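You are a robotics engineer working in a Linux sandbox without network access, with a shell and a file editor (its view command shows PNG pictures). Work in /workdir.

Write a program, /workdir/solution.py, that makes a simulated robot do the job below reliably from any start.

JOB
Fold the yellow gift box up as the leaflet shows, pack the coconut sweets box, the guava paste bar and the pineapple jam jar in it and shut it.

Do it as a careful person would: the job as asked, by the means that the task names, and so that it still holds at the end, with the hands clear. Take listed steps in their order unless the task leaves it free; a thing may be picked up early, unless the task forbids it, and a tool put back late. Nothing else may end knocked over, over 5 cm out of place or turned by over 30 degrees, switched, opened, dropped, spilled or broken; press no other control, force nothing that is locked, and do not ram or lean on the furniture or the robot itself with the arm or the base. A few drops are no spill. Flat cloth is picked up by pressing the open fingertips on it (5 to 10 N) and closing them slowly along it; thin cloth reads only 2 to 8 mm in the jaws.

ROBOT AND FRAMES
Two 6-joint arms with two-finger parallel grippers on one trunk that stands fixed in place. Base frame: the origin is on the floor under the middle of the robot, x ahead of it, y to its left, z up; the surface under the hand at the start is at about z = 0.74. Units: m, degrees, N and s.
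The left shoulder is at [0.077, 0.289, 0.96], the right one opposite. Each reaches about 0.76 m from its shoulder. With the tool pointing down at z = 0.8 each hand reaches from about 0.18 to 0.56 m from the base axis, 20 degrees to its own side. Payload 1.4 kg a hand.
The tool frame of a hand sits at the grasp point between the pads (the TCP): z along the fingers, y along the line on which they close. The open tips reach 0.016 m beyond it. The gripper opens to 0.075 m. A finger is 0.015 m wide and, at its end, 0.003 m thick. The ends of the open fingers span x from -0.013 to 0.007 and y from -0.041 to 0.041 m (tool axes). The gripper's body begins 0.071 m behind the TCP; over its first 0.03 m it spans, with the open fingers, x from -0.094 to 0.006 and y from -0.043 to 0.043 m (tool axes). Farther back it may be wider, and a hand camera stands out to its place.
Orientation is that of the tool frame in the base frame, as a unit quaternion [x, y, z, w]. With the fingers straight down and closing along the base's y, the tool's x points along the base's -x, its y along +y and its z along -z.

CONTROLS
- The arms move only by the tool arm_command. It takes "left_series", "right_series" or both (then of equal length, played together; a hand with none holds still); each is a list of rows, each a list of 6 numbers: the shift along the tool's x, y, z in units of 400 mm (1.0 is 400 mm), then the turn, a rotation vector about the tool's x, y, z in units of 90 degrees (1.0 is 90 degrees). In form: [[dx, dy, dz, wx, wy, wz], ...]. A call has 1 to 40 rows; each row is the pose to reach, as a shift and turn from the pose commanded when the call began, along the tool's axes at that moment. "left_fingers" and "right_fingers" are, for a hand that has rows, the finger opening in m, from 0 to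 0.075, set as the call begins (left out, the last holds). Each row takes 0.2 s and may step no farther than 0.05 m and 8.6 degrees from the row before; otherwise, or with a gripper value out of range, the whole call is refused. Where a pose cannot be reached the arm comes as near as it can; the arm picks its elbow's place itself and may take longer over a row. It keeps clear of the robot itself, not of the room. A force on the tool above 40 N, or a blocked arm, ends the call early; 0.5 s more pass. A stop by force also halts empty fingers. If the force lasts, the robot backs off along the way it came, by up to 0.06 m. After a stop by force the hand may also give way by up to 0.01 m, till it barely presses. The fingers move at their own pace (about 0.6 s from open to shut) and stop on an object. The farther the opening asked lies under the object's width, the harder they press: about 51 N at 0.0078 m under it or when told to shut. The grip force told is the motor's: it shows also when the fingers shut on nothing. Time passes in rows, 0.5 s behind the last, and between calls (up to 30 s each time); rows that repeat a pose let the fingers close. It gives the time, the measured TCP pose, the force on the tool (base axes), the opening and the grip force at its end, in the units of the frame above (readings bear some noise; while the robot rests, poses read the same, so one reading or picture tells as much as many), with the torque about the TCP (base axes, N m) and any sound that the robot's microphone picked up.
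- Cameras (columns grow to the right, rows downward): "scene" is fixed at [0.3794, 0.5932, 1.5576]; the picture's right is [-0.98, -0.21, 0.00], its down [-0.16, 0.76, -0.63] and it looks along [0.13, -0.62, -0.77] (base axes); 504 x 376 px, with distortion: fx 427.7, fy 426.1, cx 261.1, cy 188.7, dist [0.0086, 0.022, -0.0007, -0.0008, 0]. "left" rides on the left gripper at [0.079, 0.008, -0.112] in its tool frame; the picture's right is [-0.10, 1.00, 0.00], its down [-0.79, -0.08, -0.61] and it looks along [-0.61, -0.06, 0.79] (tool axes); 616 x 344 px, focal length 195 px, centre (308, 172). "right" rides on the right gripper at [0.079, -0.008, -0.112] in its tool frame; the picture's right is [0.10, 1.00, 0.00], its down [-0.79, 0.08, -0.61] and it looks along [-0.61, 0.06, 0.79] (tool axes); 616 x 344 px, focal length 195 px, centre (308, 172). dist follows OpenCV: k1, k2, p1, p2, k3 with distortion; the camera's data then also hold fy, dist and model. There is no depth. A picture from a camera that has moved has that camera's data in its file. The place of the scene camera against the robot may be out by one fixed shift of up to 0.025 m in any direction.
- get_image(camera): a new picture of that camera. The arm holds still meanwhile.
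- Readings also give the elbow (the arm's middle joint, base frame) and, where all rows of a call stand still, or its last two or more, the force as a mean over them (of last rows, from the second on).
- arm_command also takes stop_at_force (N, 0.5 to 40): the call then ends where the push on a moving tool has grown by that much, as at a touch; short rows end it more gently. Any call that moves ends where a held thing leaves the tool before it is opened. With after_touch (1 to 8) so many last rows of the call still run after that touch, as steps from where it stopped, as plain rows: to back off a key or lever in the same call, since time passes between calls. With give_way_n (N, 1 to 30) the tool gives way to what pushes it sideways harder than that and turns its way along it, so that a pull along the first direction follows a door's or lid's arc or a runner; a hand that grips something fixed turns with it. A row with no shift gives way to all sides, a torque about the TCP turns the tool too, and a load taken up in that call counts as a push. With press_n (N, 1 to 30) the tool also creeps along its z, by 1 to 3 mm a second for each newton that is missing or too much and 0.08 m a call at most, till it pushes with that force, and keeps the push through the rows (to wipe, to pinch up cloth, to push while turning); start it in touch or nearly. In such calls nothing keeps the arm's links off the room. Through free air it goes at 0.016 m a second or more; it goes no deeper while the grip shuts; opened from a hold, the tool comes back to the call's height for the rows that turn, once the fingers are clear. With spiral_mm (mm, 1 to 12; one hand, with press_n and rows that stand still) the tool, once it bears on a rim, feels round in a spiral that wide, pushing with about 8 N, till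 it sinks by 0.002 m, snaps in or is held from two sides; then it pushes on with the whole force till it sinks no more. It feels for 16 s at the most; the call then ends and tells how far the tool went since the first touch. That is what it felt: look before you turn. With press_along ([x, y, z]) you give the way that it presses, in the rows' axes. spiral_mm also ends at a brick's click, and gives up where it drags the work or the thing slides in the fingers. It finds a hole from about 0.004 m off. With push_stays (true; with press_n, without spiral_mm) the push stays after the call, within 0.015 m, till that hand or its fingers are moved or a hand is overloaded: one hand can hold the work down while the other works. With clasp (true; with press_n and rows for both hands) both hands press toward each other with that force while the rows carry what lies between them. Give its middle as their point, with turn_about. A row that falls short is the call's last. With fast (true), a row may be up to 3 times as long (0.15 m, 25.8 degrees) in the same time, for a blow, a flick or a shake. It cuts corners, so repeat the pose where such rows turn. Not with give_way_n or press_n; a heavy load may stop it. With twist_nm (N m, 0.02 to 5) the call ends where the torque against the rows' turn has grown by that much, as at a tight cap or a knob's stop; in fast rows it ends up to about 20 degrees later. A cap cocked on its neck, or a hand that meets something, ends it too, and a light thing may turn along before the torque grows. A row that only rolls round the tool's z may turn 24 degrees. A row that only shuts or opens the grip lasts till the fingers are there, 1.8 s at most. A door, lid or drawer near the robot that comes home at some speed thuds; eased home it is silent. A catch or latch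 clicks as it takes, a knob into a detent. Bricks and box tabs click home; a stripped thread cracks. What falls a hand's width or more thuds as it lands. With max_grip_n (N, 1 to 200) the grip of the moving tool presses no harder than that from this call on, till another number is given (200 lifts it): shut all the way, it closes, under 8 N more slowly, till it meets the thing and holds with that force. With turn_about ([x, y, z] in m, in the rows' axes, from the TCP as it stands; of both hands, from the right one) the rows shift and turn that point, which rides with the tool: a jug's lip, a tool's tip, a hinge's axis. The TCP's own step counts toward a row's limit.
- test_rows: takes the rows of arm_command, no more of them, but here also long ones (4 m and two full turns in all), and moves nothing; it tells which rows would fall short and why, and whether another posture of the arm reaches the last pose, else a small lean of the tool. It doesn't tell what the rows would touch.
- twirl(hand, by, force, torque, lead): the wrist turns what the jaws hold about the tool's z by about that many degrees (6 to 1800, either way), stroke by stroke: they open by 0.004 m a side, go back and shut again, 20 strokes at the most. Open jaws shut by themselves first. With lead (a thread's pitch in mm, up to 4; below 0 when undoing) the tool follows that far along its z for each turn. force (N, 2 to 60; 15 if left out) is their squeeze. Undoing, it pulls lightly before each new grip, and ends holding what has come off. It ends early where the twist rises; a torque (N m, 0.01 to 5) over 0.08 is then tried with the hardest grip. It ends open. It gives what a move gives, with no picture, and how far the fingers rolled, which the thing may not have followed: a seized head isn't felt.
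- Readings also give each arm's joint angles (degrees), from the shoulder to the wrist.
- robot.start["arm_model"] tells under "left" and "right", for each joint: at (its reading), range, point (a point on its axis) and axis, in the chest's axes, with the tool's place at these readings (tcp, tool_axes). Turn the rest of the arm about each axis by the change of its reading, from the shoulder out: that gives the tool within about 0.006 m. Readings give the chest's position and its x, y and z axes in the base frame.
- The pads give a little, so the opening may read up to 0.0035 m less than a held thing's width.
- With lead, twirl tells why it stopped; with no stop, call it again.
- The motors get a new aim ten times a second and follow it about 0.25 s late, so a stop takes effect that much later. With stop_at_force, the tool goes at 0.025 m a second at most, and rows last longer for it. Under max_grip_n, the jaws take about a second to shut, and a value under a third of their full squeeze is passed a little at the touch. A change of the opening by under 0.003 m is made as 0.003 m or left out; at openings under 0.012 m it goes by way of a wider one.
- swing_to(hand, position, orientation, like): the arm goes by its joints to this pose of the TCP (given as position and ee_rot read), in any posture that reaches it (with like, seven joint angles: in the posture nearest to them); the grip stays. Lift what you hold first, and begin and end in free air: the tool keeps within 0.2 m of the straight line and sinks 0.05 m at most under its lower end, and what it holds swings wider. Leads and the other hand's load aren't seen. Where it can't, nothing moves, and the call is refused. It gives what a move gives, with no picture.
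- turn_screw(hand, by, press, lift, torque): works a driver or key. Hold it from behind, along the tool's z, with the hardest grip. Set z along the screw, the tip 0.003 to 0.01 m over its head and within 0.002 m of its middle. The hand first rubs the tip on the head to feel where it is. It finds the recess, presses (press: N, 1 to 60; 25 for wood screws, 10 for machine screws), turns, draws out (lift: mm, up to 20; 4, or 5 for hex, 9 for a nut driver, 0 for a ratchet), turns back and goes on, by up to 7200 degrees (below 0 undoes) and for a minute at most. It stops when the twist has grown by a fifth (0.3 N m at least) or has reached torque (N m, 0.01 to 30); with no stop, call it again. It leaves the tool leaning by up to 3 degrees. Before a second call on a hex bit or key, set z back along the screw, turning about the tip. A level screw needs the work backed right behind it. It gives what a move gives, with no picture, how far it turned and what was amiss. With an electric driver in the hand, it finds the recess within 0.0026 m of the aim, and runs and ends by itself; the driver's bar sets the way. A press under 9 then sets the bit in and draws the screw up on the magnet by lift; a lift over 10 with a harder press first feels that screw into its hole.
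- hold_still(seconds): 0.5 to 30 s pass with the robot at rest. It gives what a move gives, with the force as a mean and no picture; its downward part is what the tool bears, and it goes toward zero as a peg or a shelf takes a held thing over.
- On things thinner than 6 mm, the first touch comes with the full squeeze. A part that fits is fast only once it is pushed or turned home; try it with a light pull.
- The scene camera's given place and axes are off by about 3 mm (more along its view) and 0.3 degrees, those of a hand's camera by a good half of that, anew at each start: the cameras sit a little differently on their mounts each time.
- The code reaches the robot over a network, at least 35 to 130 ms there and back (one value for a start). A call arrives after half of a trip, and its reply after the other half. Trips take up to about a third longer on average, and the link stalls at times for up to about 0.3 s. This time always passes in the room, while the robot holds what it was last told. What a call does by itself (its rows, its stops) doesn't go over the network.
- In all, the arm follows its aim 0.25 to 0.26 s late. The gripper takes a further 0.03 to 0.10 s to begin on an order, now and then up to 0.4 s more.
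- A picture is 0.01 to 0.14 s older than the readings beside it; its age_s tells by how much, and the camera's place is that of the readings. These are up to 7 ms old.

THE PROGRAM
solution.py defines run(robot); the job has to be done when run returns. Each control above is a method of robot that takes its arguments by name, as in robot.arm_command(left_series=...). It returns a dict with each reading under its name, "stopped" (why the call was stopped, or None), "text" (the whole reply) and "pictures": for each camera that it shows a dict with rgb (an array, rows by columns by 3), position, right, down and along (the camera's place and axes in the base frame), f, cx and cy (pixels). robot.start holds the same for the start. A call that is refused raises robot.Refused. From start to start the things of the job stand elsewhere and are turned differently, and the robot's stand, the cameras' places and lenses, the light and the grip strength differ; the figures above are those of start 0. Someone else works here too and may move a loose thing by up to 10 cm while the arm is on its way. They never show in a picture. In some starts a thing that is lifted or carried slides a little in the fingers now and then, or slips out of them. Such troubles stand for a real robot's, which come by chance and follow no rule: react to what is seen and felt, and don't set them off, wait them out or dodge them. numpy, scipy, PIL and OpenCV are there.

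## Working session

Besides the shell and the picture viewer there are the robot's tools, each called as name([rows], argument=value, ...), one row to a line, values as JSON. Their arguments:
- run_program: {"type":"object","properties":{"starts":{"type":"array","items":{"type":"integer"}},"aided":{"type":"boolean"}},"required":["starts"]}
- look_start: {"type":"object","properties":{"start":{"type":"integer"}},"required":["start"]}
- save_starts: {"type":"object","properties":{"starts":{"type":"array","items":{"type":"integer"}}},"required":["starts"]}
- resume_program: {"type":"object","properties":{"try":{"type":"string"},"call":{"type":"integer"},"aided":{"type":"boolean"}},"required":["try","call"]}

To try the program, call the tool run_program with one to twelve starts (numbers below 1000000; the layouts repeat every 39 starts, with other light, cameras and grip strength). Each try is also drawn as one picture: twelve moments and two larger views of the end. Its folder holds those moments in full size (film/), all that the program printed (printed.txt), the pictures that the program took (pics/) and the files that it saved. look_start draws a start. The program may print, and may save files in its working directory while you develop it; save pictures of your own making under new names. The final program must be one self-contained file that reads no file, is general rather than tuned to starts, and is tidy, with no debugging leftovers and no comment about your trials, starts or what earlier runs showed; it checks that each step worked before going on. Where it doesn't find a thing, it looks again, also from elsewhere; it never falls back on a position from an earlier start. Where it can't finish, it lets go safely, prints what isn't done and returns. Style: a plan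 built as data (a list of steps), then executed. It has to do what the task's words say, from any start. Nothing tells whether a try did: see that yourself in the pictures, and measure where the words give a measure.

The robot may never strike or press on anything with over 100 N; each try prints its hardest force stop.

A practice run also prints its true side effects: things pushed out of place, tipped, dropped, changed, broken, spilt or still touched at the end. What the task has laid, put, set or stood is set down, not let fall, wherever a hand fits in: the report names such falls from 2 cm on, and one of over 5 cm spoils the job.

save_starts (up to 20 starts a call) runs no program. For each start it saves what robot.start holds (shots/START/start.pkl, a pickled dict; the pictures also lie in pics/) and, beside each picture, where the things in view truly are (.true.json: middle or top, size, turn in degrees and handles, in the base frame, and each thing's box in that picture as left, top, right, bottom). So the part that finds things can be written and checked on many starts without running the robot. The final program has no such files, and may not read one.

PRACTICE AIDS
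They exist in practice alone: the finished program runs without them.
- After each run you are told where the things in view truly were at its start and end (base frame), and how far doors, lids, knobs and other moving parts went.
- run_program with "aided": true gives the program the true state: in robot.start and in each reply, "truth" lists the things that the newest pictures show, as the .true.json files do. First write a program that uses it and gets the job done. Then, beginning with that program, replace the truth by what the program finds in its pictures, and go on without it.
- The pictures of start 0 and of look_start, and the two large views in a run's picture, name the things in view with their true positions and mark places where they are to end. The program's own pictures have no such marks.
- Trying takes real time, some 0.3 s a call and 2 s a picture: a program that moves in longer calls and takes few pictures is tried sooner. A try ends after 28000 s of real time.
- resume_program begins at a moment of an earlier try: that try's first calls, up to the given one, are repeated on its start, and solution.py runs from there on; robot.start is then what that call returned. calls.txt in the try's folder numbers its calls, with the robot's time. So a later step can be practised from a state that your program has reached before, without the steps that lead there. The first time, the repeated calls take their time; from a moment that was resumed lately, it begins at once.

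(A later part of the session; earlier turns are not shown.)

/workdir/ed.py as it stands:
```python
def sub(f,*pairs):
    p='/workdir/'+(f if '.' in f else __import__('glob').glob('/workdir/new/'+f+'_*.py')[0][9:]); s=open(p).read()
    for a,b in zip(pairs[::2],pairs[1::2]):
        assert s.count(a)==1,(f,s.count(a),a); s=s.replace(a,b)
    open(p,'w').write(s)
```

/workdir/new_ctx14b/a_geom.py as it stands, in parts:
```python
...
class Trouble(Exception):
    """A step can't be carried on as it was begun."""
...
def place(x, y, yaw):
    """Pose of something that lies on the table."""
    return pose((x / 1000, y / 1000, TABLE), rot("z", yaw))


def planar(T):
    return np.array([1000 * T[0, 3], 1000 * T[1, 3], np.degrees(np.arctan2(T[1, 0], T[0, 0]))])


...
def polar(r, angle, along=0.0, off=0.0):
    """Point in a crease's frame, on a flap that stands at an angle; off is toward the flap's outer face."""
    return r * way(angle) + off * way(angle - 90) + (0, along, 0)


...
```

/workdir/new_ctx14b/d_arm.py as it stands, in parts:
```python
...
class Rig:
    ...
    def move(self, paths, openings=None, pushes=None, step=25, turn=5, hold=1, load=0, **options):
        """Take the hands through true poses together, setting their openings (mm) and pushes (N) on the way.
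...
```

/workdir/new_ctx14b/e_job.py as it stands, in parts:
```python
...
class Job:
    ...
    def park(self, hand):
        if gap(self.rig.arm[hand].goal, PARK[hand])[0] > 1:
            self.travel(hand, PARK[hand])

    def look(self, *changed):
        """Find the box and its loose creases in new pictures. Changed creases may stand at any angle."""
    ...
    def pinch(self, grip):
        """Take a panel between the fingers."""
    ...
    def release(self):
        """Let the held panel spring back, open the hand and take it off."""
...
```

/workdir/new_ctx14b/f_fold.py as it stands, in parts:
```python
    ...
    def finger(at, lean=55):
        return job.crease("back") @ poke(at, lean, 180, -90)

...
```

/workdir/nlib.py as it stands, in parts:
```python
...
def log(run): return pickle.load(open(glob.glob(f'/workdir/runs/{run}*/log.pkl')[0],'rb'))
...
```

```bash
cd /workdir && ls runs/113_start282/film; python3 - <<'P'
import cv2,glob,numpy as np
ims=[cv2.imread(f'runs/113_start282/pics/{n}.png') for n in ('075_scene','081_scene','099_scene')]
cv2.imwrite('v/a.png',np.hstack(ims))
P
```

```text
00_0s.png
01_16s.png
02_24s.png
03_42s.png
04_51s.png
05_63s.png
06_79s.png
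07_96s.png
08_105s.png
09_131s.png
10_145s.png
11_164s.png
```

View /workdir/runs/113_start282/film.png

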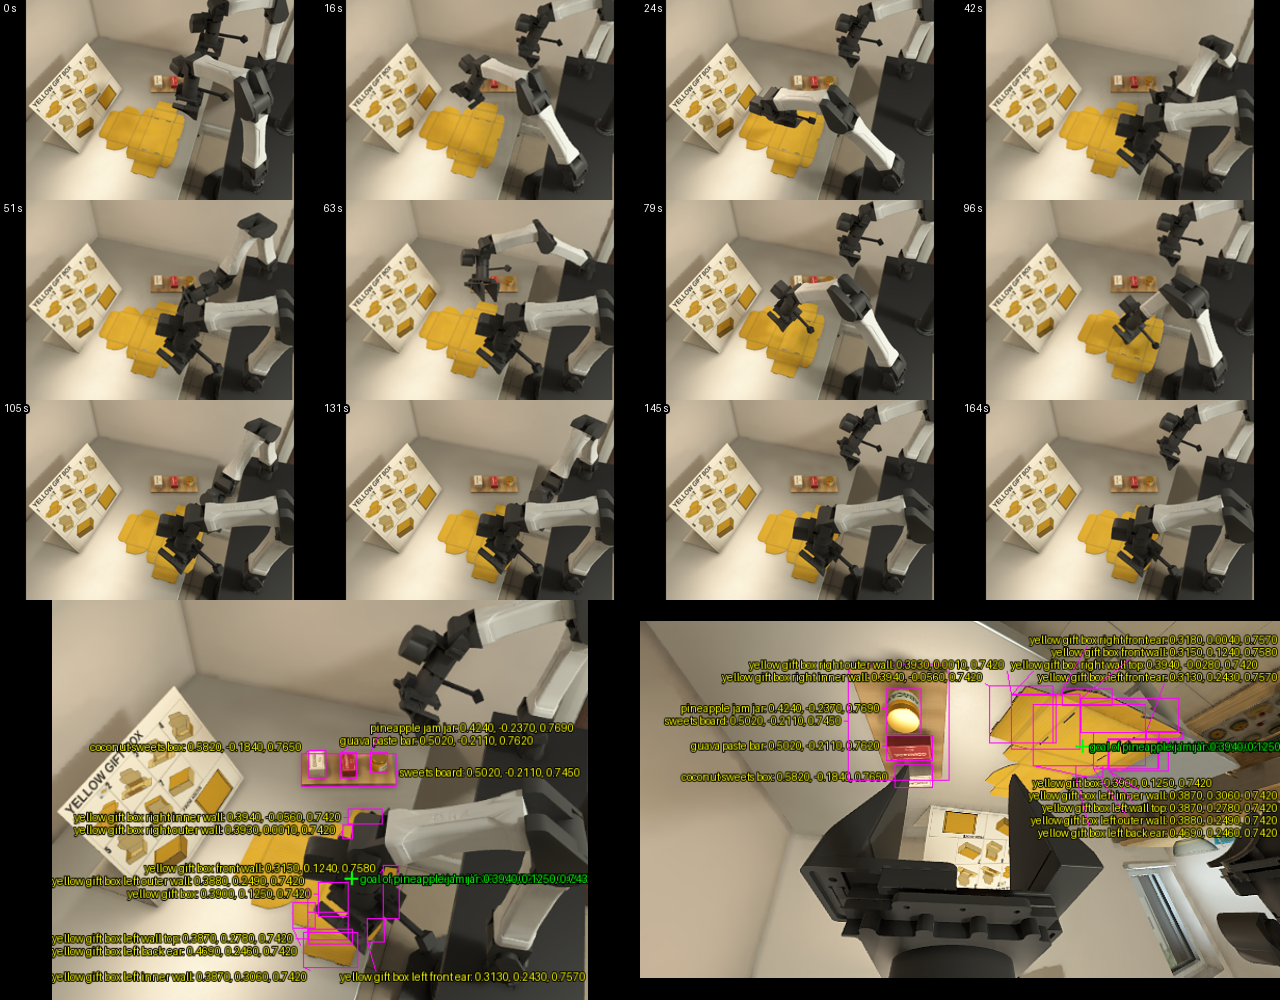

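```bash
cd /workdir && cat new/g_pack.py new/h_shut.py; grep -H '!' runs/110_start2*/detail.txt | head -30; grep -H . runs/11[23]_start2*/printed.txt | grep -v 'The box is' | cut -c1-200
```

```text
# ------------------------------------------------------------------ packing

def over_box(job):
    return job.box @ poke((-45, 0, 130), 22, 0, 180)


def slot_of(job, good):
    return job.box @ shift(6, good.slot, CARD)


def is_packed(job, good, thing):
    """Whether a thing stands in the box with room left for the others and for the lid's flaps."""
    foot = 1000 * apply(inv(job.box) @ thing, foot_of(good)[0])
    return np.all(np.abs(foot[:, :2] - (5, 0)) < (52, 83)) and abs(foot[:, 1].mean() - good.slot) < 12


def find(job, good):
    """Look for a thing from above: on the board, around it and in the box. Gives its pose and the view."""
    found = []
    for vantage, near, far in ((poke((500, -205, 885), 15, 10, -90), pose((0.51, -0.21, 0.75)), 170),
                               (poke((470, -90, 895), 15, 30, -90), pose((0.48, -0.06, 0.745)), 140),
                               (over_box(job), job.box @ shift(z=CARD), 90),
                               (poke((480, -290, 895), 22, -20, -90), pose((0.51, -0.24, 0.745)), 190)):
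        job.travel("right", vantage, good.size[1] + 22)
        view = job.rig.view("right")
        found.append((*search_good(view, good, near, far), view))
        if found[-1][1] > SURE:
            break
    thing, score, view = max(found, key=lambda sight: sight[1])
    if score < LIKELY:
        raise Trouble(f"the {good.name} is nowhere to be seen")
    return thing, view


def on_good(thing, tilt=0):
    """Hand pose on a thing: leaning along it with the camera behind, so that it fits under the open lid."""
    return thing @ shift(z=11) @ pose(R=rot("x", tilt)) @ poke((8, 0, 0), 40, 0, 180)


def choose_grasp(job, good, thing):
    """The turn against a thing and the sideways tilt with which the hand best reaches it."""
    arm = job.rig.arm["right"]
    heading = planar(job.box)[2] if apply(inv(job.box), thing[:3, 3])[1] > -0.15 else 60
    turn = heading - planar(thing)[2]
    turn = turn if good is JAR else 180 * np.round(turn / 180)
    options = [(turn + flip + skew, tilt) for flip in (0, 180) for skew in (0, -6, 6) for tilt in range(-16, 17, 4)]
    options.sort(key=lambda o: abs(o[1]) + 1.3 * abs((o[0] - turn + 90) % 180 - 90) + abs(o[0] - turn) / 20)
    for turn, tilt in options:
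        if all(arm.reach(shift(z=z) @ on_good(thing @ pose(R=rot("z", turn)), tilt), arm.q0)[1] > 7 for z in (0, 60)):
            return pose(R=rot("z", turn)), tilt
    raise Trouble(f"the {good.name} is out of reach")


def is_held(job, good):
    return abs(job.rig.arm["right"].width - good.size[1]) <= 5


def move_good(job, good, path, **options):
    """Move a held thing, and make sure that it is still in the fingers."""
    job.move("right", path, load=good.size[1] - 5, **options)
    if not is_held(job, good):
        raise Trouble(f"the {good.name} is not held in the fingers")


def pick_up(job, good, thing, above):
    """Take a thing by its sides, after a second look from close by, and tell where it stood."""
    turn, tilt = choose_grasp(job, good, thing)
    job.travel("right", shift(-15, 0, 95) @ on_good(thing @ turn, tilt))
    job.move("right", shift(z=60) @ on_good(thing @ turn, tilt), hold=3)
    close = job.rig.view("right")
    (thing, score), (other, rival) = fit_tipped([above, close], good, thing), search_good(close, good, thing, 40)
    if score < LIKELY or gap(thing, other)[0] > 12 and rival > score + 0.1:
        raise Trouble(f"the {good.name} is no longer in its place")
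    job.move("right", shift(z=abs(tilt) / 5) @ on_good(thing @ turn, tilt), step=12, hold=2)
    job.stay("right", opening=0, hold=8, max_grip_n=22)
    move_good(job, good, shift(z=8) @ job.rig.arm["right"].goal, push=(0, 0, 0.8), step=2, hold=3)
    return thing


def bring_to_slot(job, good, outside):
    """Carry a held thing low to the box, lift it over the right wall and lower it into its place."""
    def carry(*spots, **options):
        move_good(job, good, [on_good(T) for T in spots], **options)

    move_good(job, good, (shift(-15, 0, 37) if outside else shift(z=4)) @ job.rig.arm["right"].goal, step=15, hold=2)
    if outside:
        carry(job.box @ shift(-20, -165, 52), hold=3)
        job.look()
        carry(job.box @ shift(-15, -140, 76), job.box @ shift(-12, -52, 76), job.box @ shift(-5, -52, 45), step=18)
        carry(job.box @ shift(0, -52, 18), step=12, hold=0)
    carry(shift(z=12) @ slot_of(job, good), step=18)
    carry(slot_of(job, good), push=(0, 0, -1), step=6, hold=2)


def set_down(job, good):
    """Lower a thing that is still held until it meets what lies under it."""
    arm = job.rig.arm["right"]
    arm.goal = arm.pose()
    while is_held(job, good) and arm.pose()[2, 3] < arm.goal[2, 3] + 0.008:
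        job.move("right", shift(z=-6) @ arm.goal, push=NO_PUSH, hold=2)


def pack(job, good):
    """Fetch a thing, set it down in the box and see that it stands in its place."""
    thing = pick_up(job, good, *find(job, good))
    try:
        bring_to_slot(job, good, apply(inv(job.box), thing[:3, 3])[1] < -0.1)
    except Trouble:
        set_down(job, good)
        raise
    job.stay("right", opening=good.size[1] + 8, push=NO_PUSH, hold=2)
    leaving = [slot_of(job, good) @ poke(at, 40, 0, 180) for at in ((3, 0, 40), (-20, 0, 90))]
    job.move("right", leaving + [over_box(job)], step=15, hold=3)
    job.look()
    thing, score = search_good(job.rig.view("right"), good, slot_of(job, good), 30)
    if score < LIKELY or not is_packed(job, good, thing):
        raise Trouble(f"the {good.name} is not in its place in the box")


# ------------------------------------------------------------------ shutting

def fold_tuck(job):
    """Pinch the tuck flap and roll it toward the front."""
    def at(angle, tilt=0, r=34):
        return job.crease("tuck") @ jaws(angle, r, -28, -28, -1, 0, angle + tilt)

    job.approach("right", lambda: at(job.angle["tuck"] + 5, 20, 72), 34)
    start, back = job.angle["tuck"] + 5, job.box[:3, 0]
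    job.move("right", at(start, 10), step=12)
    job.shut_on_card("right")
    job.angle["lid"] = 3
    job.move("right", [at(a) for a in np.linspace(start, 88, 6)[1:3]], push=back * 1.8)
    job.move("right", [at(a) for a in np.linspace(start, 88, 6)[3:]], push=back * 2.2, hold=2)
    job.rig.wait(15)
    job.move("right", [at(70), at(55)], push=NO_PUSH)
    job.stay("right", opening=26, hold=2)
    job.move("right", at(55, r=75), step=15)
    job.angle["tuck"] = 52
    job.look("tuck")


def on_lid(lid, r):
    """Point on the lid's outer face, in the box."""
    return np.array([57.5, 10, 53.4]) + r * way(90 + lid) + CARD / 2 * way(lid)


def on_tuck(lid, tuck, off=0):
    """Point on the tuck flap's outer face, in the box."""
    return on_lid(lid, 108.5) - CARD / 2 * way(lid) + 29 * way(90 + lid + tuck) + (CARD / 2 + off) * way(lid + tuck)


def straddle(job, near, far, lean=None, opening=None):
    """Hand pose and opening with one fingertip at a point and the other at, or toward, a point farther back."""
    span = far - near
    lean = np.degrees(np.arctan2(span[2], span[0])) if lean is None else lean
    opening = opening or norm(span)
    fingers = rot(way(lean), -np.interp(lean, (-24, 30), (22, 0))) @ way(lean - 90)
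    return job.box @ aim(near, fingers, (0, 1, 0), -opening / 2), opening


def moment(angle, rest):
    """What a crease takes to be bent to an angle (N mm)."""
    return min((3.7 if rest > 20 else 8) * (angle - rest) + 20, 130 + 0.5 * angle)


def shut_lid(job):
    """Squeeze the tuck flap against the lid, and swing both down till the flap is inside the front wall."""
    def wide(lid, tuck, lean=-24, off=0):
        return straddle(job, on_tuck(lid, tuck, off), on_lid(lid, 82.5), lean, 44)[0]

    job.approach("left", lambda: wide(job.angle["lid"], job.angle["tuck"], -5, 40), 44)
    start, rest, turn = job.angle["lid"], job.angle["tuck"], job.box[:3, :3]
    job.move("left", wide(start, rest, off=12))
    for lid, tuck in ((start, rest), (start + 3, max(rest, 70)), (start + 5, 88), (start + 5, 103)):
        lever = 29 * way(90 + lid + tuck)
        levers = np.array([lever, lever + 108.5 * way(90 + lid)])
        u, z = np.linalg.solve(np.c_[-levers[:, 2], levers[:, 0]], [moment(tuck, rest), moment(lid, start)])
        job.move("left", wide(lid, tuck), push=turn @ (u, 0, z), step=8)
    for lid, tuck, along in ((14, 112, 7), (14, 126, 8), (14, 140, 8),
                             (30, 140, 4.5), (45, 140, 3), (60, 140, 2), (72, 140, 1.5)):
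        swing = (lid > 14) * moment(lid, start) / 130
        lid = max(lid, start + 8)
        job.move("left", *straddle(job, on_tuck(lid, tuck), on_lid(lid, 82.5)),
                 turn @ (-along * way(90 + lid) - swing * way(lid)), step=8, max_grip_n=30)
        if job.rig.arm["left"].lag() > 22:
            job.move("left", *straddle(job, on_tuck(14, 126), on_lid(14, 82.5)), NO_PUSH, step=8)
            job.move("left", [wide(14, 103), wide(14, 80, off=12), wide(14, 50, -5, 40)], 44, step=8)
            raise Trouble("the lid is caught on its way")
    for u, z, lid, force in ((-40, 58, 75, 2), (-50, 60, 75, 2.2), (-62, 63, 76, 2.4), (-75, 66, 77, 2.6),
                             (-79, 62, 84, 3.5), (-80, 56, 91, 5), (-80, 56, 91, 9)):
        job.move("left", *straddle(job, np.array([u, 10, z]), on_lid(lid, 82.5)), (0, 0, -force), step=6)
    job.rig.wait(5)
    job.move("left", shift(z=70) @ job.rig.arm["left"].goal, push=NO_PUSH)
    job.angle.update(lid=89, tuck=90)
    job.park("left")
    job.look("lid")


def press_lid(job):
    """Press on the lid near its front edge with the fingertips."""
    def at(height):
        return job.box @ poke((-35, 0, height), 20, 0, 180)

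    job.approach("right", lambda: at(125), 0)
    job.move("right", at(65), hold=2)
    job.move("right", at(53), push=(0, 0, -7), step=1.2, hold=5)
    job.move("right", at(125), push=NO_PUSH)
    job.park("right")
    job.look("lid")


runs/110_start253/detail.txt:  ! 365 stopped in row 3 (right hand): the held thing left [('lock_side', 1271)]
runs/110_start254/detail.txt:  ! 372 stopped in row 4 (right hand): the held thing left [('lock_side', 1272)]
runs/110_start255/detail.txt:  ! 361 stopped in row 3 (right hand): the held thing left [('lock_side', 1271)]
runs/110_start256/detail.txt:  ! 303 stopped in row 3 (left hand): the held thing left  [('lock_side', 1271)]
runs/110_start256/detail.txt:  ! 362 stopped in row 3 (right hand): the held thing left [('lock_side', 1271)]
runs/110_start256/detail.txt:  ! 366 stopped in row 3 (right hand): the held thing left [('lock_side', 1271)]
runs/110_start256/detail.txt:  ! 592 stopped in row 3 (left hand): the held thing left  [('shut_lid', 1469)]
runs/110_start257/detail.txt:  ! 65 stopped in row 6 (right hand): the force on the to [('start_front', 1015)]
runs/110_start257/detail.txt:  ! 378 stopped in row 3 (right hand): the held thing left [('lock_side', 1271)]
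runs/110_start258/detail.txt:  ! 383 stopped in row 3 (right hand): the held thing left [('lock_side', 1271)]
runs/110_start259/detail.txt:  ! 309 stopped in row 3 (left hand): the held thing left  [('lock_side', 1271)]
runs/110_start259/detail.txt:  ! 367 stopped in row 3 (right hand): the held thing left [('lock_side', 1271)]
runs/110_start260/detail.txt:  ! 310 stopped in row 3 (left hand): the held thing left  [('lock_side', 1271)]
runs/110_start260/detail.txt:  ! 370 stopped in row 5 (right hand): the held thing left [('lock_side', 1272)]
runs/110_start261/detail.txt:  ! 152 stopped in row 1 (right hand): the force on the to [('raise_back', 1077)]
runs/110_start261/detail.txt:  ! 425 stopped in row 3 (right hand): the held thing left [('lock_side', 1271)]
runs/110_start262/detail.txt:  ! 331 stopped in row 3 (left hand): the held thing left  [('lock_side', 1271)]
runs/110_start262/detail.txt:  ! 393 stopped in row 3 (right hand): the held thing left [('lock_side', 1271)]
runs/110_start263/detail.txt:  ! 361 stopped in row 3 (right hand): the held thing left [('lock_side', 1271)]
runs/110_start264/detail.txt:  ! 305 stopped in row 3 (left hand): the held thing left  [('lock_side', 1271)]
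runs/112_start267/printed.txt:fold the left wing in: the left wing crease stands at only 70 degrees
runs/112_start271/printed.txt:pack the guava paste bar: the guava paste bar is no longer in its place
runs/112_start272/printed.txt:pack the coconut sweets box: the move was stopped: stopped in row 4 (right hand): the held thing left the tool; the commanded pose is now the measured one
runs/112_start272/printed.txt:fold the right wing in: the right wing crease stands at only 75 degrees
runs/112_start273/printed.txt:start the front wall's crease: the move was stopped: stopped in row 9 (left hand): the force on the tool passed its limit at 40 N (the readings are from after the stop); 
runs/112_start273/printed.txt:pack the guava paste bar: the guava paste bar is not in its place in the box
runs/112_start274/printed.txt:fold the right wing in: the right wing crease stands at only 75 degrees
runs/112_start275/printed.txt:pack the pineapple jam jar: the move was stopped: stopped in row 5 (right hand): the held thing left the tool; the commanded pose is now the measured one
runs/113_start278/printed.txt:pack the coconut sweets box: the coconut sweets box is no longer in its place
runs/113_start278/printed.txt:pack the coconut sweets box: the move was stopped: stopped in row 18 (right hand): the held thing left the tool; the commanded pose is now the measured one
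runs/113_start282/printed.txt:raise the front wall: the move was stopped: out of reach
runs/113_start282/printed.txt:raise the back wall: the left arm can't reach [0.299 0.109 0.834]
runs/113_start282/printed.txt:raise the back wall: the left arm can't reach [0.3   0.109 0.833]
runs/113_start282/printed.txt:raise the back wall: the left arm can't reach [0.3   0.109 0.834]
runs/113_start282/printed.txt:Not done: raise the back wall; turn the box toward the robot; fold the right back ear in; fold the right front ear in; fold the left back ear in; fold the left front ear 
runs/113_start283/printed.txt:pack the pineapple jam jar: the move was stopped: stopped in row 5 (right hand): the held thing left the tool; the commanded pose is now the measured one
```

```bash
cd /workdir && cat new/c_see.py
```

```text
# ------------------------------------------------------------------ seeing

def camera_pose(picture):
    axes = np.array([picture["right"], picture["down"], picture["along"]]).T
    return pose(picture["position"], Rotation.from_matrix(axes).as_matrix())


def sample(image, pixels, order=1):
    return map_coordinates(image, [pixels[..., 1], pixels[..., 0]], order=order, mode="constant")


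class View:
    """A picture, its camera's pose, how far (mm, degrees) that pose may be out, and the hulls of the arms."""

    def __init__(self, picture, T, doubt, hulls):
        self.picture, self.given, self.T = picture, T, T
        self.doubt = np.repeat([doubt[0] / 1000, np.radians(doubt[1])], 3)
        self.rgb = picture["rgb"].astype(np.float32)
        red, green, blue = smooth = np.moveaxis(cv2.GaussianBlur(self.rgb, (0, 0), 0.7), -1, 0)
        ink = cv2.morphologyEx(np.log(green + 8), cv2.MORPH_BLACKHAT, np.ones((9, 9)))
        self.shades, self.free = [*np.log(smooth + 8), cv2.GaussianBlur(ink, (0, 0), 2)], ~self.cover(hulls)
        self.yellow = self.rgb[..., :2].mean(-1) - self.rgb[..., 2]
        self.card = ((green - blue) > 0.36 * (green + blue + 12)) & (green > 0.55 * red)
        self.bare = ~self.card & self.free
        self.other = self.bare & (np.maximum(red, green) > 70)
        self.vote = self.card - 1.0 * self.other

    def project(self, points):
        """Pixels of points, and whether they lie before the camera."""
        c, local = self.picture, apply(inv(self.T), points)
        x, y = np.moveaxis(local[..., :2] / np.maximum(local[..., 2:], 0.01), -1, 0)
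        if "dist" in c:
            k1, k2, p1, p2, k3 = c["dist"]
            r2 = x * x + y * y
            scale = 1 + r2 * (k1 + r2 * (k2 + r2 * k3))
            x, y = (x * scale + 2 * p1 * x * y + p2 * (r2 + 2 * x * x),
                    y * scale + p1 * (r2 + 2 * y * y) + 2 * p2 * x * y)
        return np.stack([c["cx"] - 0.5 + c["f"] * x, c["cy"] - 0.5 + c.get("fy", c["f"]) * y], -1), local[..., 2] > 0.02

    def shades_at(self, points):
        """Logarithms of the colours at points, with the darkness of fine print there, and whether they are in sight."""
        pixels, ahead = self.project(points)
        return np.stack([sample(shade, pixels) for shade in self.shades], -1), sample(self.free, pixels, 0) & ahead

    def cover(self, hulls):
        """The pixels that convex bodies would cover."""
        mask = np.zeros(self.rgb.shape[:2], np.uint8)
        for pixels, ahead in map(self.project, hulls):
            if ahead.sum() > 2:
                corners = np.round(np.clip(pixels[ahead], -4000, 4000)).astype(np.int32)
                cv2.fillConvexPoly(mask, cv2.convexHull(corners), 1)
        return mask > 0

    def silhouette(self, lower, upper):
        """The pixels that the box would cover."""
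        mask = np.zeros(self.card.shape, np.uint8)
        for face in (lower, upper):
            pixels, ahead = self.project(face)
            pixels = np.round(np.clip(pixels, -4000, 4000) * 8).astype(np.int32)
            for name in PANELS:
                outline = pixels[(RIM_PANEL == name) & ahead]
                if len(outline) > 2:
                    cv2.fillPoly(mask, [outline], 1, shift=3)
        return cv2.morphologyEx(mask, cv2.MORPH_CLOSE, np.ones((3, 3), np.uint8))

    def edges(self, lower, upper, tangents, reach):
        """Match the box's silhouette to the yellow's edge, within reach (m).

        Gives the rim points that found an edge, their places, how their pixels move outward as they move,
        how far outward the edge lies, and how many rim points were in plain sight."""
        mask = self.silhouette(lower, upper)
        (low, ahead), high = self.project(lower), self.project(upper)[0]
        normals = unit(self.project(lower + tangents * 0.001)[0] - low) @ ((0, 1), (-1, 0))
        middle = (low + high) / 2
        beyond = 2.5 + np.abs(np.sum((high - low) * normals, 1, keepdims=True)) / 2
        normals *= np.where(sample(mask, middle + normals * beyond, 0), -1, 1)[:, None]
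        outer = np.sum((high - low) * normals, 1, keepdims=True) > 0
        points, pixels = np.where(outer, upper, lower), np.where(outer, high, low)
        inside = np.all((pixels > 6) & (pixels < np.array(mask.shape[::-1]) - 7), 1)
        bare = [sample(mask, pixels + normals * step, 0) for step in (-3, 2, 5)]
        k = np.flatnonzero(ahead & inside & (bare[0] > 0) & (bare[1] + bare[2] == 0))
        points, pixels, normals = points[k], pixels[k], normals[k]

        span = np.clip(reach * self.picture["f"] / norm(points - self.T[:3, 3], axis=1), 2, 40)
        steps = np.linspace(-1, 1, 41) * span[:, None]
        line = pixels[:, None] + steps[..., None] * normals[:, None]
        out = normals[:, None]
        fall = sample(self.yellow, line - 0.8 * out) - sample(self.yellow, line + 0.8 * out)
        fall *= sample(self.card, line - 2.5 * out, 0) & sample(self.other, line + 3 * out, 0)
        best = np.argmax(fall * (1 - 0.5 * np.linspace(-1, 1, 41) ** 2), 1)
        found = fall[np.arange(len(k)), best] > 10
        slopes = np.stack([np.sum((self.project(points + 1e-4 * e)[0] - pixels) * normals, 1)
                           for e in np.eye(3)], 1) / 1e-4
        in_sight = np.all([sample(self.card | self.other, pixels + normals * step, 0) for step in (-3, 3)], 0)
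        return k[found], points[found], slopes[found], steps[np.arange(len(k)), best][found], in_sight.sum()


def fit_box(views, box, angle, loose=(), reaches=(24, 16, 10, 6, 4, 3, 3), doubt=(30, 10)):
    """Fit the box's place, the loose creases and the cameras' small errors to the silhouettes in all views.

    Loose tells by how much each such crease may have turned. Gives the place, the angles, and the numbers
    of rim points that agree and that were in sight."""
    start, loose, own = dict(angle), dict(loose), 3 + len(loose)
    for view in views:
        view.T = view.given
    spread = np.concatenate([[doubt[0] / 1000] * 2, np.radians([doubt[1], *loose.values()])] + [v.doubt for v in views])
    moved = [np.array([carried_by(name, crease) for name in RIM_PANEL]) for crease in loose]
    x, origin = np.zeros(len(spread)), planar(box)
    for reach in reaches:
        shape, rows, misses, in_sight = rims(box, angle), [], [], 0
        creases = [box @ crease_frame(name, angle) for name in loose]
        for i, view in enumerate(views):
            k, points, slopes, miss, count = view.edges(*shape, reach / 1000)
            row = np.zeros((len(k), len(x)))
            row[:, :2], row[:, 2] = slopes[:, :2], np.cross(points - box[:3, 3], slopes)[:, 2]
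            for j, crease in enumerate(creases):
                row[:, 3 + j] = -np.cross(points - crease[:3, 3], slopes) @ crease[:3, 1] * moved[j][k]
            R = view.T[:3, :3]
            row[:, own + 6 * i:own + 6 * i + 6] = -np.c_[slopes @ R, np.cross(points - view.T[:3, 3], slopes) @ R]
            rows.append(row)
            misses.append(miss)
            in_sight += count
        J, miss, step = np.concatenate(rows), np.concatenate(misses), np.zeros(len(x))
        for scale in (reach / 2, reach / 3, reach / 4, reach / 5):
            weight = 1 / (scale ** 2 + (miss - J @ step) ** 2) / 4
            step = np.linalg.solve(J.T * weight @ J + np.diag(spread ** -2.0), J.T @ (weight * miss) - x / spread ** 2)
        x += step
        box = place(*(origin + np.r_[1000 * x[:2], np.degrees(x[2])]))
        angle = {**start, **{name: start[name] + np.degrees(x[3 + j]) for j, name in enumerate(loose)}}
        for i, view in enumerate(views):
            view.T = view.given @ twist(x[own + 6 * i:])
    return box, angle, int(np.sum(np.abs(miss - J @ step) < 1.2)), int(in_sight)


def search_box(views, near, angle, far, turn):
    """The place, up to so far from an expected one, at which most of the box falls on yellow."""
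    points = np.concatenate([apply(T, FACES[name]) for name, T in panel_poses(angle).items()])
    best, votes = planar(near), [cv2.blur(view.vote, (3, 3)) for view in views]
    for view in views:
        view.T = view.given
    for far, turn, every, degrees in ((far, turn, 15, 5), (12, 4, 4, 2)):
        shifts, yaws = every * np.arange(-(far // every), far // every + 1), np.arange(-turn, turn + 1, degrees)
        grid = np.stack(np.meshgrid(shifts, shifts, [0]), -1).reshape(-1, 3)
        scores = np.zeros((len(yaws), len(grid)))
        for i, yaw in enumerate(yaws):
            spots = apply(place(*(best + (0, 0, yaw))), points) + grid[:, None] / 1000
            for view, vote in zip(views, votes):
                pixels, ahead = view.project(spots)
                scores[i] += np.sum(sample(vote, pixels, 0) * ahead, 1)
        i, j = np.unravel_index(np.argmax(scores), scores.shape)
        best = best + grid[j] + (0, 0, yaws[i])
    return place(*best)


def scan_crease(views, box, angle, name):
    """The angles, with one crease set anew, that explain the pictures best. A rolled side wall is curled or locked."""
    def score(option):
        shape = rims(box, option)[:2]
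        surprise = sum((0.3 if crease == name else 1) * abs(option[crease] - angle[crease]) for crease in angle)
        return sum(np.sum(view.vote[view.silhouette(*shape) > 0]) for view in views) - surprise

    options = [{name: a} for a in np.arange(0, 126, 5.0)]
    side = name.split()[0]
    if name.endswith("outer") and angle[side + " inner"]:
        options = [side_wall(side, a, CURLED) for a in np.arange(35, 91, 5.0)] + [side_wall(side, 90, LOCKED)]
    return max(({**angle, **option} for option in options), key=score)


# A thing to pack: its size; its top's colour (red and blue against green), how far that may differ, and how much
# dark print the top bears; and its place along the box.
Good = namedtuple("Good", "name size colour spread ink slot")
COCONUT = Good("coconut sweets box", (72, 42, 30), (0.07, -0.14), (0.15, 0.14), 0.045, 53)
GUAVA = Good("guava paste bar", (72, 36, 24), (0.62, -0.15), (0.25, 0.15), 0, 1)
JAR = Good("pineapple jam jar", (43, 43, 39), (0.3, -1.1), (0.2, 0.65), 0, -52)
SURE, LIKELY = 0.55, 0.33


def foot_of(good):
    """Points round a thing's foot, and the outward directions there."""
    corners = [cs(a) for a in range(0, 360, 18)] if good is JAR else [(1, 1), (-1, 1), (-1, -1), (1, -1)]
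    points, tangents = rim_points(np.multiply(corners, good.size[:2]) / 2, 9)
    return points, np.cross(tangents, (0, 0, 1))


def placed(poses, points):
    return np.einsum("nij,mj->nmi", poses[:, :3, :3], points) + poses[:, None, :3, 3]


def top_match(view, good, poses):
    """How well, from 0 to 1, the picture shows a thing's colour and print where each pose has its top."""
    foot = foot_of(good)[0]
    shades, seen = view.shades_at(placed(poses, np.r_[0.8 * foot[::2], 0.4 * foot[::2]] + (0, 0, good.size[2] / 1000)))
    colour = np.exp(-0.5 * np.sum(((shades[..., :3:2] - shades[..., 1:2] - good.colour) / good.spread) ** 2, -1))
    colour *= seen & (shades.max(-1) > 4)
    ink = np.mean(colour * np.minimum(shades[..., 3], 0.2), 1)
    return np.minimum(0.25 + colour.mean(1), 1) * np.minimum((ink + 0.001) / (good.ink + 0.001), 1)


def edge_match(view, good, poses, across):
    """How well, from 0 to 1, the picture shows edges that run round a thing's top and foot in each pose."""
    def contrast(direction):
        ends = [foot + s * across / 1000 * direction for s in (-1, 1)]
        (one, one_seen), (two, two_seen) = (view.shades_at(placed(poses, np.r_[end + up, end])) for end in ends)
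        return np.sum((one - two)[..., :3] ** 2, -1), one_seen & two_seen

    (foot, outward), up = foot_of(good), np.array([0, 0, good.size[2] / 1000])
    spots = placed(poses, foot)
    facing = np.sum((placed(poses, foot + outward) - spots) * (view.given[:3, 3] - spots), -1) > 0
    (step, seen), along = contrast(outward), contrast(np.cross(outward, (0, 0, 1)))[0]
    support = np.where(seen, np.maximum(step - along, 0) / (step + along + 0.015), 0.2)
    return np.average(support, 1, np.c_[np.ones(facing.shape), 0.6 * facing])


def varied(T, far, every, rises, turns):
    """Poses on a grid around one."""
    shifts = every * np.arange(-(far // every), far // every + 1)
    grid = np.stack(np.meshgrid(shifts, shifts, rises), -1).reshape(-1, 3) / 1000
    poses = np.repeat([pose(T[:3, 3], rot("z", turn) @ T[:3, :3]) for turn in turns], len(grid), 0)
    poses[:, :3, 3] += np.tile(grid, (len(turns), 1))
    return poses


def fit_good(views, good, T):
    """The pose near a given one that explains all views best, and how well it explains the last of them."""
    for far, every, across in ((3, 3, 3), (3, 1.5, 2), (1, 1, 1.5)):
        poses = varied(T, far, every, (-every, 0, every), [0] if good is JAR else np.arange(-2, 3) * every)
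        poses = poses[np.abs(poses[:, 2, 3] - TABLE - 0.005) < 0.007]
        scores = [edge_match(view, good, poses, across) * top_match(view, good, poses) for view in views]
        best = np.argmax(np.sum(scores, 0))
        T = poses[best]
    return T, scores[-1][best]


def fit_tipped(views, good, T):
    """The same for a thing that may also lie tipped, over the board's edge."""
    fits = [fit_good(views, good, T)]
    if fits[0][1] < SURE:
        fits += [fit_good(views, good, T @ pose(R=rot(axis, tip))) for axis in "xy" for tip in (-13, 13)]
    return max(fits, key=lambda fit: fit[1] + 0.06 * (fit is fits[0]))


def search_good(view, good, near, far):
    """A thing's likeliest pose up to so far from a place, and how well it explains the picture."""
    poses = varied(near, far, 4, [0], [0])
    if good is not JAR:
        middle = good._replace(size=(30, 30, good.size[2]))
        poses = poses[np.argsort(-top_match(view, middle, poses))[:400]]
        poses = np.concatenate([poses @ pose(R=rot("z", turn)) for turn in range(0, 180, 10)])
    scores, found = edge_match(view, good, poses, 3) * top_match(view, good, poses), []
    for _ in range(5):
        best = poses[np.argmax(scores)]
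        found.append(fit_good([view], good, best))
        scores[norm(poses - best, axis=1)[:, 3] < 0.008] = 0
    return max(found, key=lambda pair: pair[1])
```

```bash
cd /workdir && python3 - <<'P'
from nlib import *
for run,lo,hi,h in (('110_start257',58,72,'right'),('110_start261',144,156,'right')):
    print(run)
    for e in log(run):
        if lo<=e['n']<=hi and e['name']!='get_image':
            r=e['r']; print(e['n'],e['name'][:6],e['where'][-1:],'F',r[h+'_wrist_force'],'w %.1f'%(1000*r[h+'_gripper_width']),np.round(r[h+'_joint angles']),(r['stopped'] or '')[:200])
P
python3 - <<'P'
import sys; sys.path.insert(0,'/workdir')
from nlib import *
import glob
# largest force by source line over run 110
M={}
for d in sorted(glob.glob('/workdir/runs/110_*')):
    per={}
    for e in pickle.load(open(d+'/log.pkl','rb')):
        if e['name']=='get_image': continue
        f=max(norm(e['r'][h+'_wrist_force']) for h in HANDS); k=e['where'][0] if e['where'] else None
        k=(e['step'],)+tuple(e['where'][-1]) if e['where'] else None
        per[k]=max(per.get(k,0),f)
    for k,f in per.items(): M.setdefault(k,[]).append(round(f))
for k,v in sorted(M.items(),key=lambda kv:-max(kv[1]))[:12]: print(k,sorted(v))
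P
```

```text
110_start257
59 arm_co [('start_front', 1008)] F [0.7, 0.5, 0.8] w 74.9 [ 69.  51.   0.  89.  15. 111. -15.] 
60 arm_co [('start_front', 1009)] F [-1.2, -0.1, 2.1] w 74.9 [ 69.  52.   0.  89.  13. 112. -15.] 
61 arm_co [('start_front', 1010)] F [-2.9, 0.6, 15.5] w 74.9 [ 69.  53.   0.  90.  12. 112. -15.] 
62 arm_co [('start_front', 1011)] F [-0.8, -0.7, 16.9] w 53.3 [ 69.  53.   0.  90.  12. 114. -16.] 
63 arm_co [('start_front', 1015)] F [-2.7, 0.2, 11.6] w 53.0 [ 63.  51.   0.  86.  20.  97. -15.] 
64 arm_co [('start_front', 1015)] F [-3.0, -2.8, 14.0] w 50.2 [ 57.  52.   0.  80.  27.  82. -15.] 
65 arm_co [('start_front', 1015)] F [1.1, -0.1, 4.1] w 42.9 [ 51.  58.   0.  70.  37.  64. -16.] stopped in row 6 (right hand): the force on the tool passed its limit at 40 N (the readings are from after the stop); the commanded pose is now the measured one
66 swing_ [('start_front', 1015)] F [-0.2, -0.2, 2.1] w 43.2 [ 51.  58.   0.  70.  37.  64. -16.] 
67 arm_co [('withdraw', 861)] F [-3.2, -2.2, 0.2] w 55.1 [ 51.  58.   0.  70.  38.  63. -16.] 
68 arm_co [('withdraw', 862)] F [-0.4, 0.5, -0.8] w 55.1 [ 49.  49.   0.  68.  48.  64. -18.] 
69 arm_co [('withdraw', 864)] F [0.9, 0.5, 0.8] w 55.1 [ 15.  -4.   0. 116.  54.  90.  -6.] 
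110_start261
145 arm_co [('raise_back', 1071)] F [-1.5, -2.6, 0.3] w 0.0 [ 38.  57.   0.  99. -32.  41.  62.] 
146 arm_co [('raise_back', 1073)] F [-1.6, -2.4, 0.8] w 0.0 [ 40.  57.   0.  94. -30.  43.  64.] 
147 arm_co [('raise_back', 1073)] F [-2.1, -2.7, 0.9] w 0.0 [ 42.  59.   0.  90. -29.  44.  66.] 
148 arm_co [('raise_back', 1073)] F [-1.7, -3.6, 2.7] w 0.0 [ 44.  61.   0.  84. -25.  47.  66.] 
149 arm_co [('raise_back', 1073)] F [-2.9, -3.5, 2.6] w 0.0 [47. 64.  0. 67.  4. 55. 59.] 
150 arm_co [('raise_back', 1073)] F [-3.0, -7.4, 7.0] w 0.0 [47. 65.  0. 64.  7. 56. 58.] 
151 arm_co [('raise_back', 1075)] F [-1.3, -0.9, 0.7] w 0.0 [48. 68.  0. 63.  8. 58. 59.] 
152 arm_co [('raise_back', 1077)] F [-0.1, -0.8, 1.0] w 0.0 [48. 70.  0. 60. 12. 60. 58.] stopped in row 1 (right hand): the force on the tool passed its limit at 40 N (the readings are from after the stop); the commanded pose is now the measured one
153 swing_ [('raise_back', 1077)] F [1.6, -0.2, 0.5] w 0.0 [48. 70.  0. 61. 12. 60. 58.] 
154 arm_co [('withdraw', 861)] F [-0.1, 0.4, -0.6] w 0.0 [48. 70.  0. 61. 12. 60. 58.] 
155 arm_co [('withdraw', 862)] F [0.7, 0.2, 0.6] w 0.0 [48. 70.  0. 61. 12. 60. 58.] 
156 arm_co [('withdraw', 864)] F [0.2, 1.4, 1.0] w 0.0 [48. 70.  0. 61. 12. 60. 58.] 
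(1, 'start_front', 1017) [12, 14, 14, 14, 15, 15, 17, 17, 17, 18, 21, 21]
(12, 'lock_side', 1272) [9, 13, 16, 16, 17, 17, 17, 17, 18, 18, 18, 20]
(10, 'lock_side', 1272) [15, 15, 16, 16, 16, 17, 17, 17, 17, 18, 18, 18]
(1, 'start_front', 1011) [6, 7, 8, 9, 10, 10, 10, 11, 13, 16, 16, 17]
(1, 'start_front', 1010) [5, 12, 13, 13, 14, 15, 15, 16, 16, 16, 16, 16]
(1, 'start_front', 1015) [14, 14, 14, 15, 15, 15, 15, 16, 16, 16, 16, 16]
(1, 'start_front', 1016) [13, 13, 13, 14, 14, 14, 15, 15, 15, 15, 16, 16]
(3, 'raise_back', 1077) [13, 13, 13, 14, 15, 15, 15, 15, 15, 16, 16, 16]
(1, 'start_front', 997) [8, 8, 8, 8, 9, 9, 9, 10, 10, 13, 14, 14]
(3, 'raise_back', 1067) [7, 8, 9, 9, 9, 11, 11, 11, 12, 12, 13, 14]
(12, 'lock_side', 1271) [6, 6, 7, 7, 7, 7, 8, 8, 9, 9, 12, 14]
(3, 'raise_back', 1060) [5, 8, 8, 9, 9, 10, 11, 11, 12, 12, 12, 13]
```

```bash
cd /workdir && python3 - <<'P'
from ed import sub
sub('f','''    """Pinch the front wall and bend it well past upright."""
    job.pinch(edge_grip(job))
''','''    """Pinch the front wall, bend it well past upright and push the blank back onto the table by it."""
    grip = edge_grip(job)
    job.park(OTHER[grip.hand])
    job.pinch(grip)
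''','''    job.release()
    job.look("front")


def raise_back''','''    job.release()
    job.look("front")
    if job.angle["front"] < 40:
        raise Trouble("the wall sprang back")


def raise_back''','''    job.look("back")
    job.move("right", finger(polar(63, 54, 0, 10), 66), step=20)
''','''    job.look("back")
    job.loose.add("lid")
    job.move("right", finger(polar(63, 54, 0, 10), 66), step=20)
''','''"right back ear": -12})
    job.loose.add("lid")
''','''"right back ear": -12})
''')
sub('i','''raise_front, creases={"front": 40}),''','''raise_front),''')
P
cat > x_switch.py <<'P'
_eg=edge_grip
def edge_grip(job):
    first=job.rig.robot.step==1
    box=job.box; x,y,yaw=planar(box)
    job.box=place(x,y,min(yaw,0.9) if first else max(yaw,1.1)); g=_eg(job); job.box=box
    print('grip',g.hand,yaw); return g
_rf=raise_front; _n=[0]
_carry=Job.carry
def carry(s,goal):
    _carry(s,goal)
    if s.rig.robot.step==2 and not _n[0]: _n[0]=1; globals()['edge_grip']=_eg; raise Trouble('test')
Job.carry=carry
P
./nmk "last=3" x_switch.py
```

```text
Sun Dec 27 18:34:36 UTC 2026
```

run_program(starts=[282], aided=true)

```text
start 282: the program ran to its end; ended at 303 s after 191 calls; force stops 0; side effects: none; picture: runs/115_start282/film.png
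truly, at the start (base frame, m): yellow gift box middle [0.483, 0.131, 0.741], turned -88.0 degrees; coconut sweets box middle [0.582, -0.184, 0.765], turned -68.0 degrees; yellow gift box inside top [0.487, 0.131, 0.743], turned -88.0 degrees; guava paste bar middle [0.502, -0.211, 0.762], turned -68.0 degrees; pineapple jam jar middle [0.424, -0.237, 0.769], turned -71.0 degrees; yellow gift box front wall middle [0.401, 0.128, 0.741], turned to 0.0 degrees (shut 90.0, open 0.0); yellow gift box right front ear middle [0.406, 0.009, 0.741], turned to -0.0 degrees (shut 90.0, open 0.0); yellow gift box left front ear middle [0.398, 0.248, 0.741], turned to -0.0 degrees (shut 90.0, open 0.0); yellow gift box right outer wall middle [0.486, 0.007, 0.741], turned to -0.0 degrees (shut 90.0, open 0.0); yellow gift box right wall top middle [0.487, -0.022, 0.741], turned to 0.0 degrees (shut 90.0, open 0.0); yellow gift box left outer wall middle [0.479, 0.255, 0.741], turned to -0.0 degrees (shut 90.0, open 0.0); yellow gift box right inner wall middle [0.488, -0.05, 0.741], turned to 0.0 degrees (shut 90.0, open 0.0); yellow gift box left wall top middle [0.478, 0.284, 0.741], turned to 0.0 degrees (shut 90.0, open 0.0); yellow gift box back wall middle [0.565, 0.133, 0.741], turned to -0.0 degrees (shut 90.0, open 0.0); yellow gift box right back ear middle [0.567, 0.014, 0.741], turned to 0.0 degrees (shut 90.0, open 0.0); yellow gift box left inner wall middle [0.477, 0.312, 0.741], turned to 0.0 degrees (shut 90.0, open 0.0)
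truly, at the end (base frame, m): yellow gift box middle [0.373, 0.3, 0.741], turned 173.0 degrees; coconut sweets box middle [0.582, -0.184, 0.765], turned -68.0 degrees; yellow gift box inside top [0.373, 0.296, 0.743], turned 173.0 degrees; guava paste bar middle [0.502, -0.211, 0.762], turned -68.0 degrees; pineapple jam jar middle [0.424, -0.237, 0.769], turned -71.0 degrees; yellow gift box tuck flap middle [0.364, 0.226, 0.923], turned to 1.2 degrees (shut 90.0, open 0.0); yellow gift box right lid wing middle [0.261, 0.246, 0.848], turned to 0.6 degrees (shut 90.0, open 0.0); yellow gift box lid middle [0.365, 0.233, 0.847], turned to 0.6 degrees (shut 90.0, open 0.0); yellow gift box right front ear middle [0.263, 0.384, 0.761], turned to 0.0 degrees (shut 90.0, open 0.0); yellow gift box right back ear middle [0.248, 0.255, 0.766], turned to -0.6 degrees (shut 90.0, open 0.0); yellow gift box front wall middle [0.382, 0.371, 0.762], turned to 54.6 degrees (shut 90.0, open 0.0); yellow gift box right outer wall middle [0.25, 0.315, 0.741], turned to -0.7 degrees (shut 90.0, open 0.0); yellow gift box right wall top middle [0.221, 0.318, 0.741], turned to -0.0 degrees (shut 90.0, open 0.0); yellow gift box back wall middle [0.366, 0.241, 0.767], turned to 83.9 degrees (shut 90.0, open 0.0); yellow gift box right inner wall middle [0.193, 0.321, 0.74], turned to -0.0 degrees (shut 90.0, open 0.0); yellow gift box left lid wing middle [0.47, 0.221, 0.848], turned to 0.0 degrees (shut 90.0, open 0.0)
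truly, parts that move: yellow gift box front wall turns from 90 (shut) to 0 (open) degrees: 0 at the start, 0 to 97.6 on the way, 54.6 at the end; yellow gift box right front ear turns from 90 (shut) to 0 (open) degrees: -0 at the start, -0 to -0 on the way, 0 at the end; yellow gift box left front ear turns from 90 (shut) to 0 (open) degrees: -0 at the start, -0 to -0 on the way, 0 at the end; yellow gift box right outer wall turns from 90 (shut) to 0 (open) degrees: -0 at the start, -0.7 to 0.9 on the way, -0.7 at the end; yellow gift box right wall top turns from 90 (shut) to 0 (open) degrees: 0 at the start, 0 to 0 on the way, -0 at the end; yellow gift box left outer wall turns from 90 (shut) to 0 (open) degrees: -0 at the start, -0 to 0.2 on the way, 0 at the end; yellow gift box right inner wall turns from 90 (shut) to 0 (open) degrees: 0 at the start, 0 to 0 on the way, -0 at the end; yellow gift box left wall top turns from 90 (shut) to 0 (open) degrees: 0 at the start, 0 to 0 on the way, 0 at the end
grip right 0.8691344009258077
grip left 1.2946281153217163
raise the front wall: test
2 FAIL n107 t165 (420,169,-15) front54
raise the back wall: the back crease stands at only 83 degrees
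```

```bash
cd /workdir && cat runs/115_start282/printed.txt runs/115_start282/detail.txt
```

```text
grip right 0.8691344009258077
grip left 1.2946281153217163
raise the front wall: test
2 FAIL n107 t165 (420,169,-15) front54
raise the back wall: the back crease stands at only 83 degrees
gauge [4.54 1.41 0.08] 310
0 ok n41 t68 (482,130,1) 
1 ok n85 t128 (392,126,1) front41
2 FAIL n107 t165 (420,169,-15) front54
2 ok n131 t195 (415,170,-14) front57
  look 182 [-2.  5. -0.] front7
3 ok n191 t302 (373,300,-96) front55 back84
```

```bash
cd /workdir && cp -r new new_ctx15a && ./nmk "last=99"
```

```text
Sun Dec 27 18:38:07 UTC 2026
```

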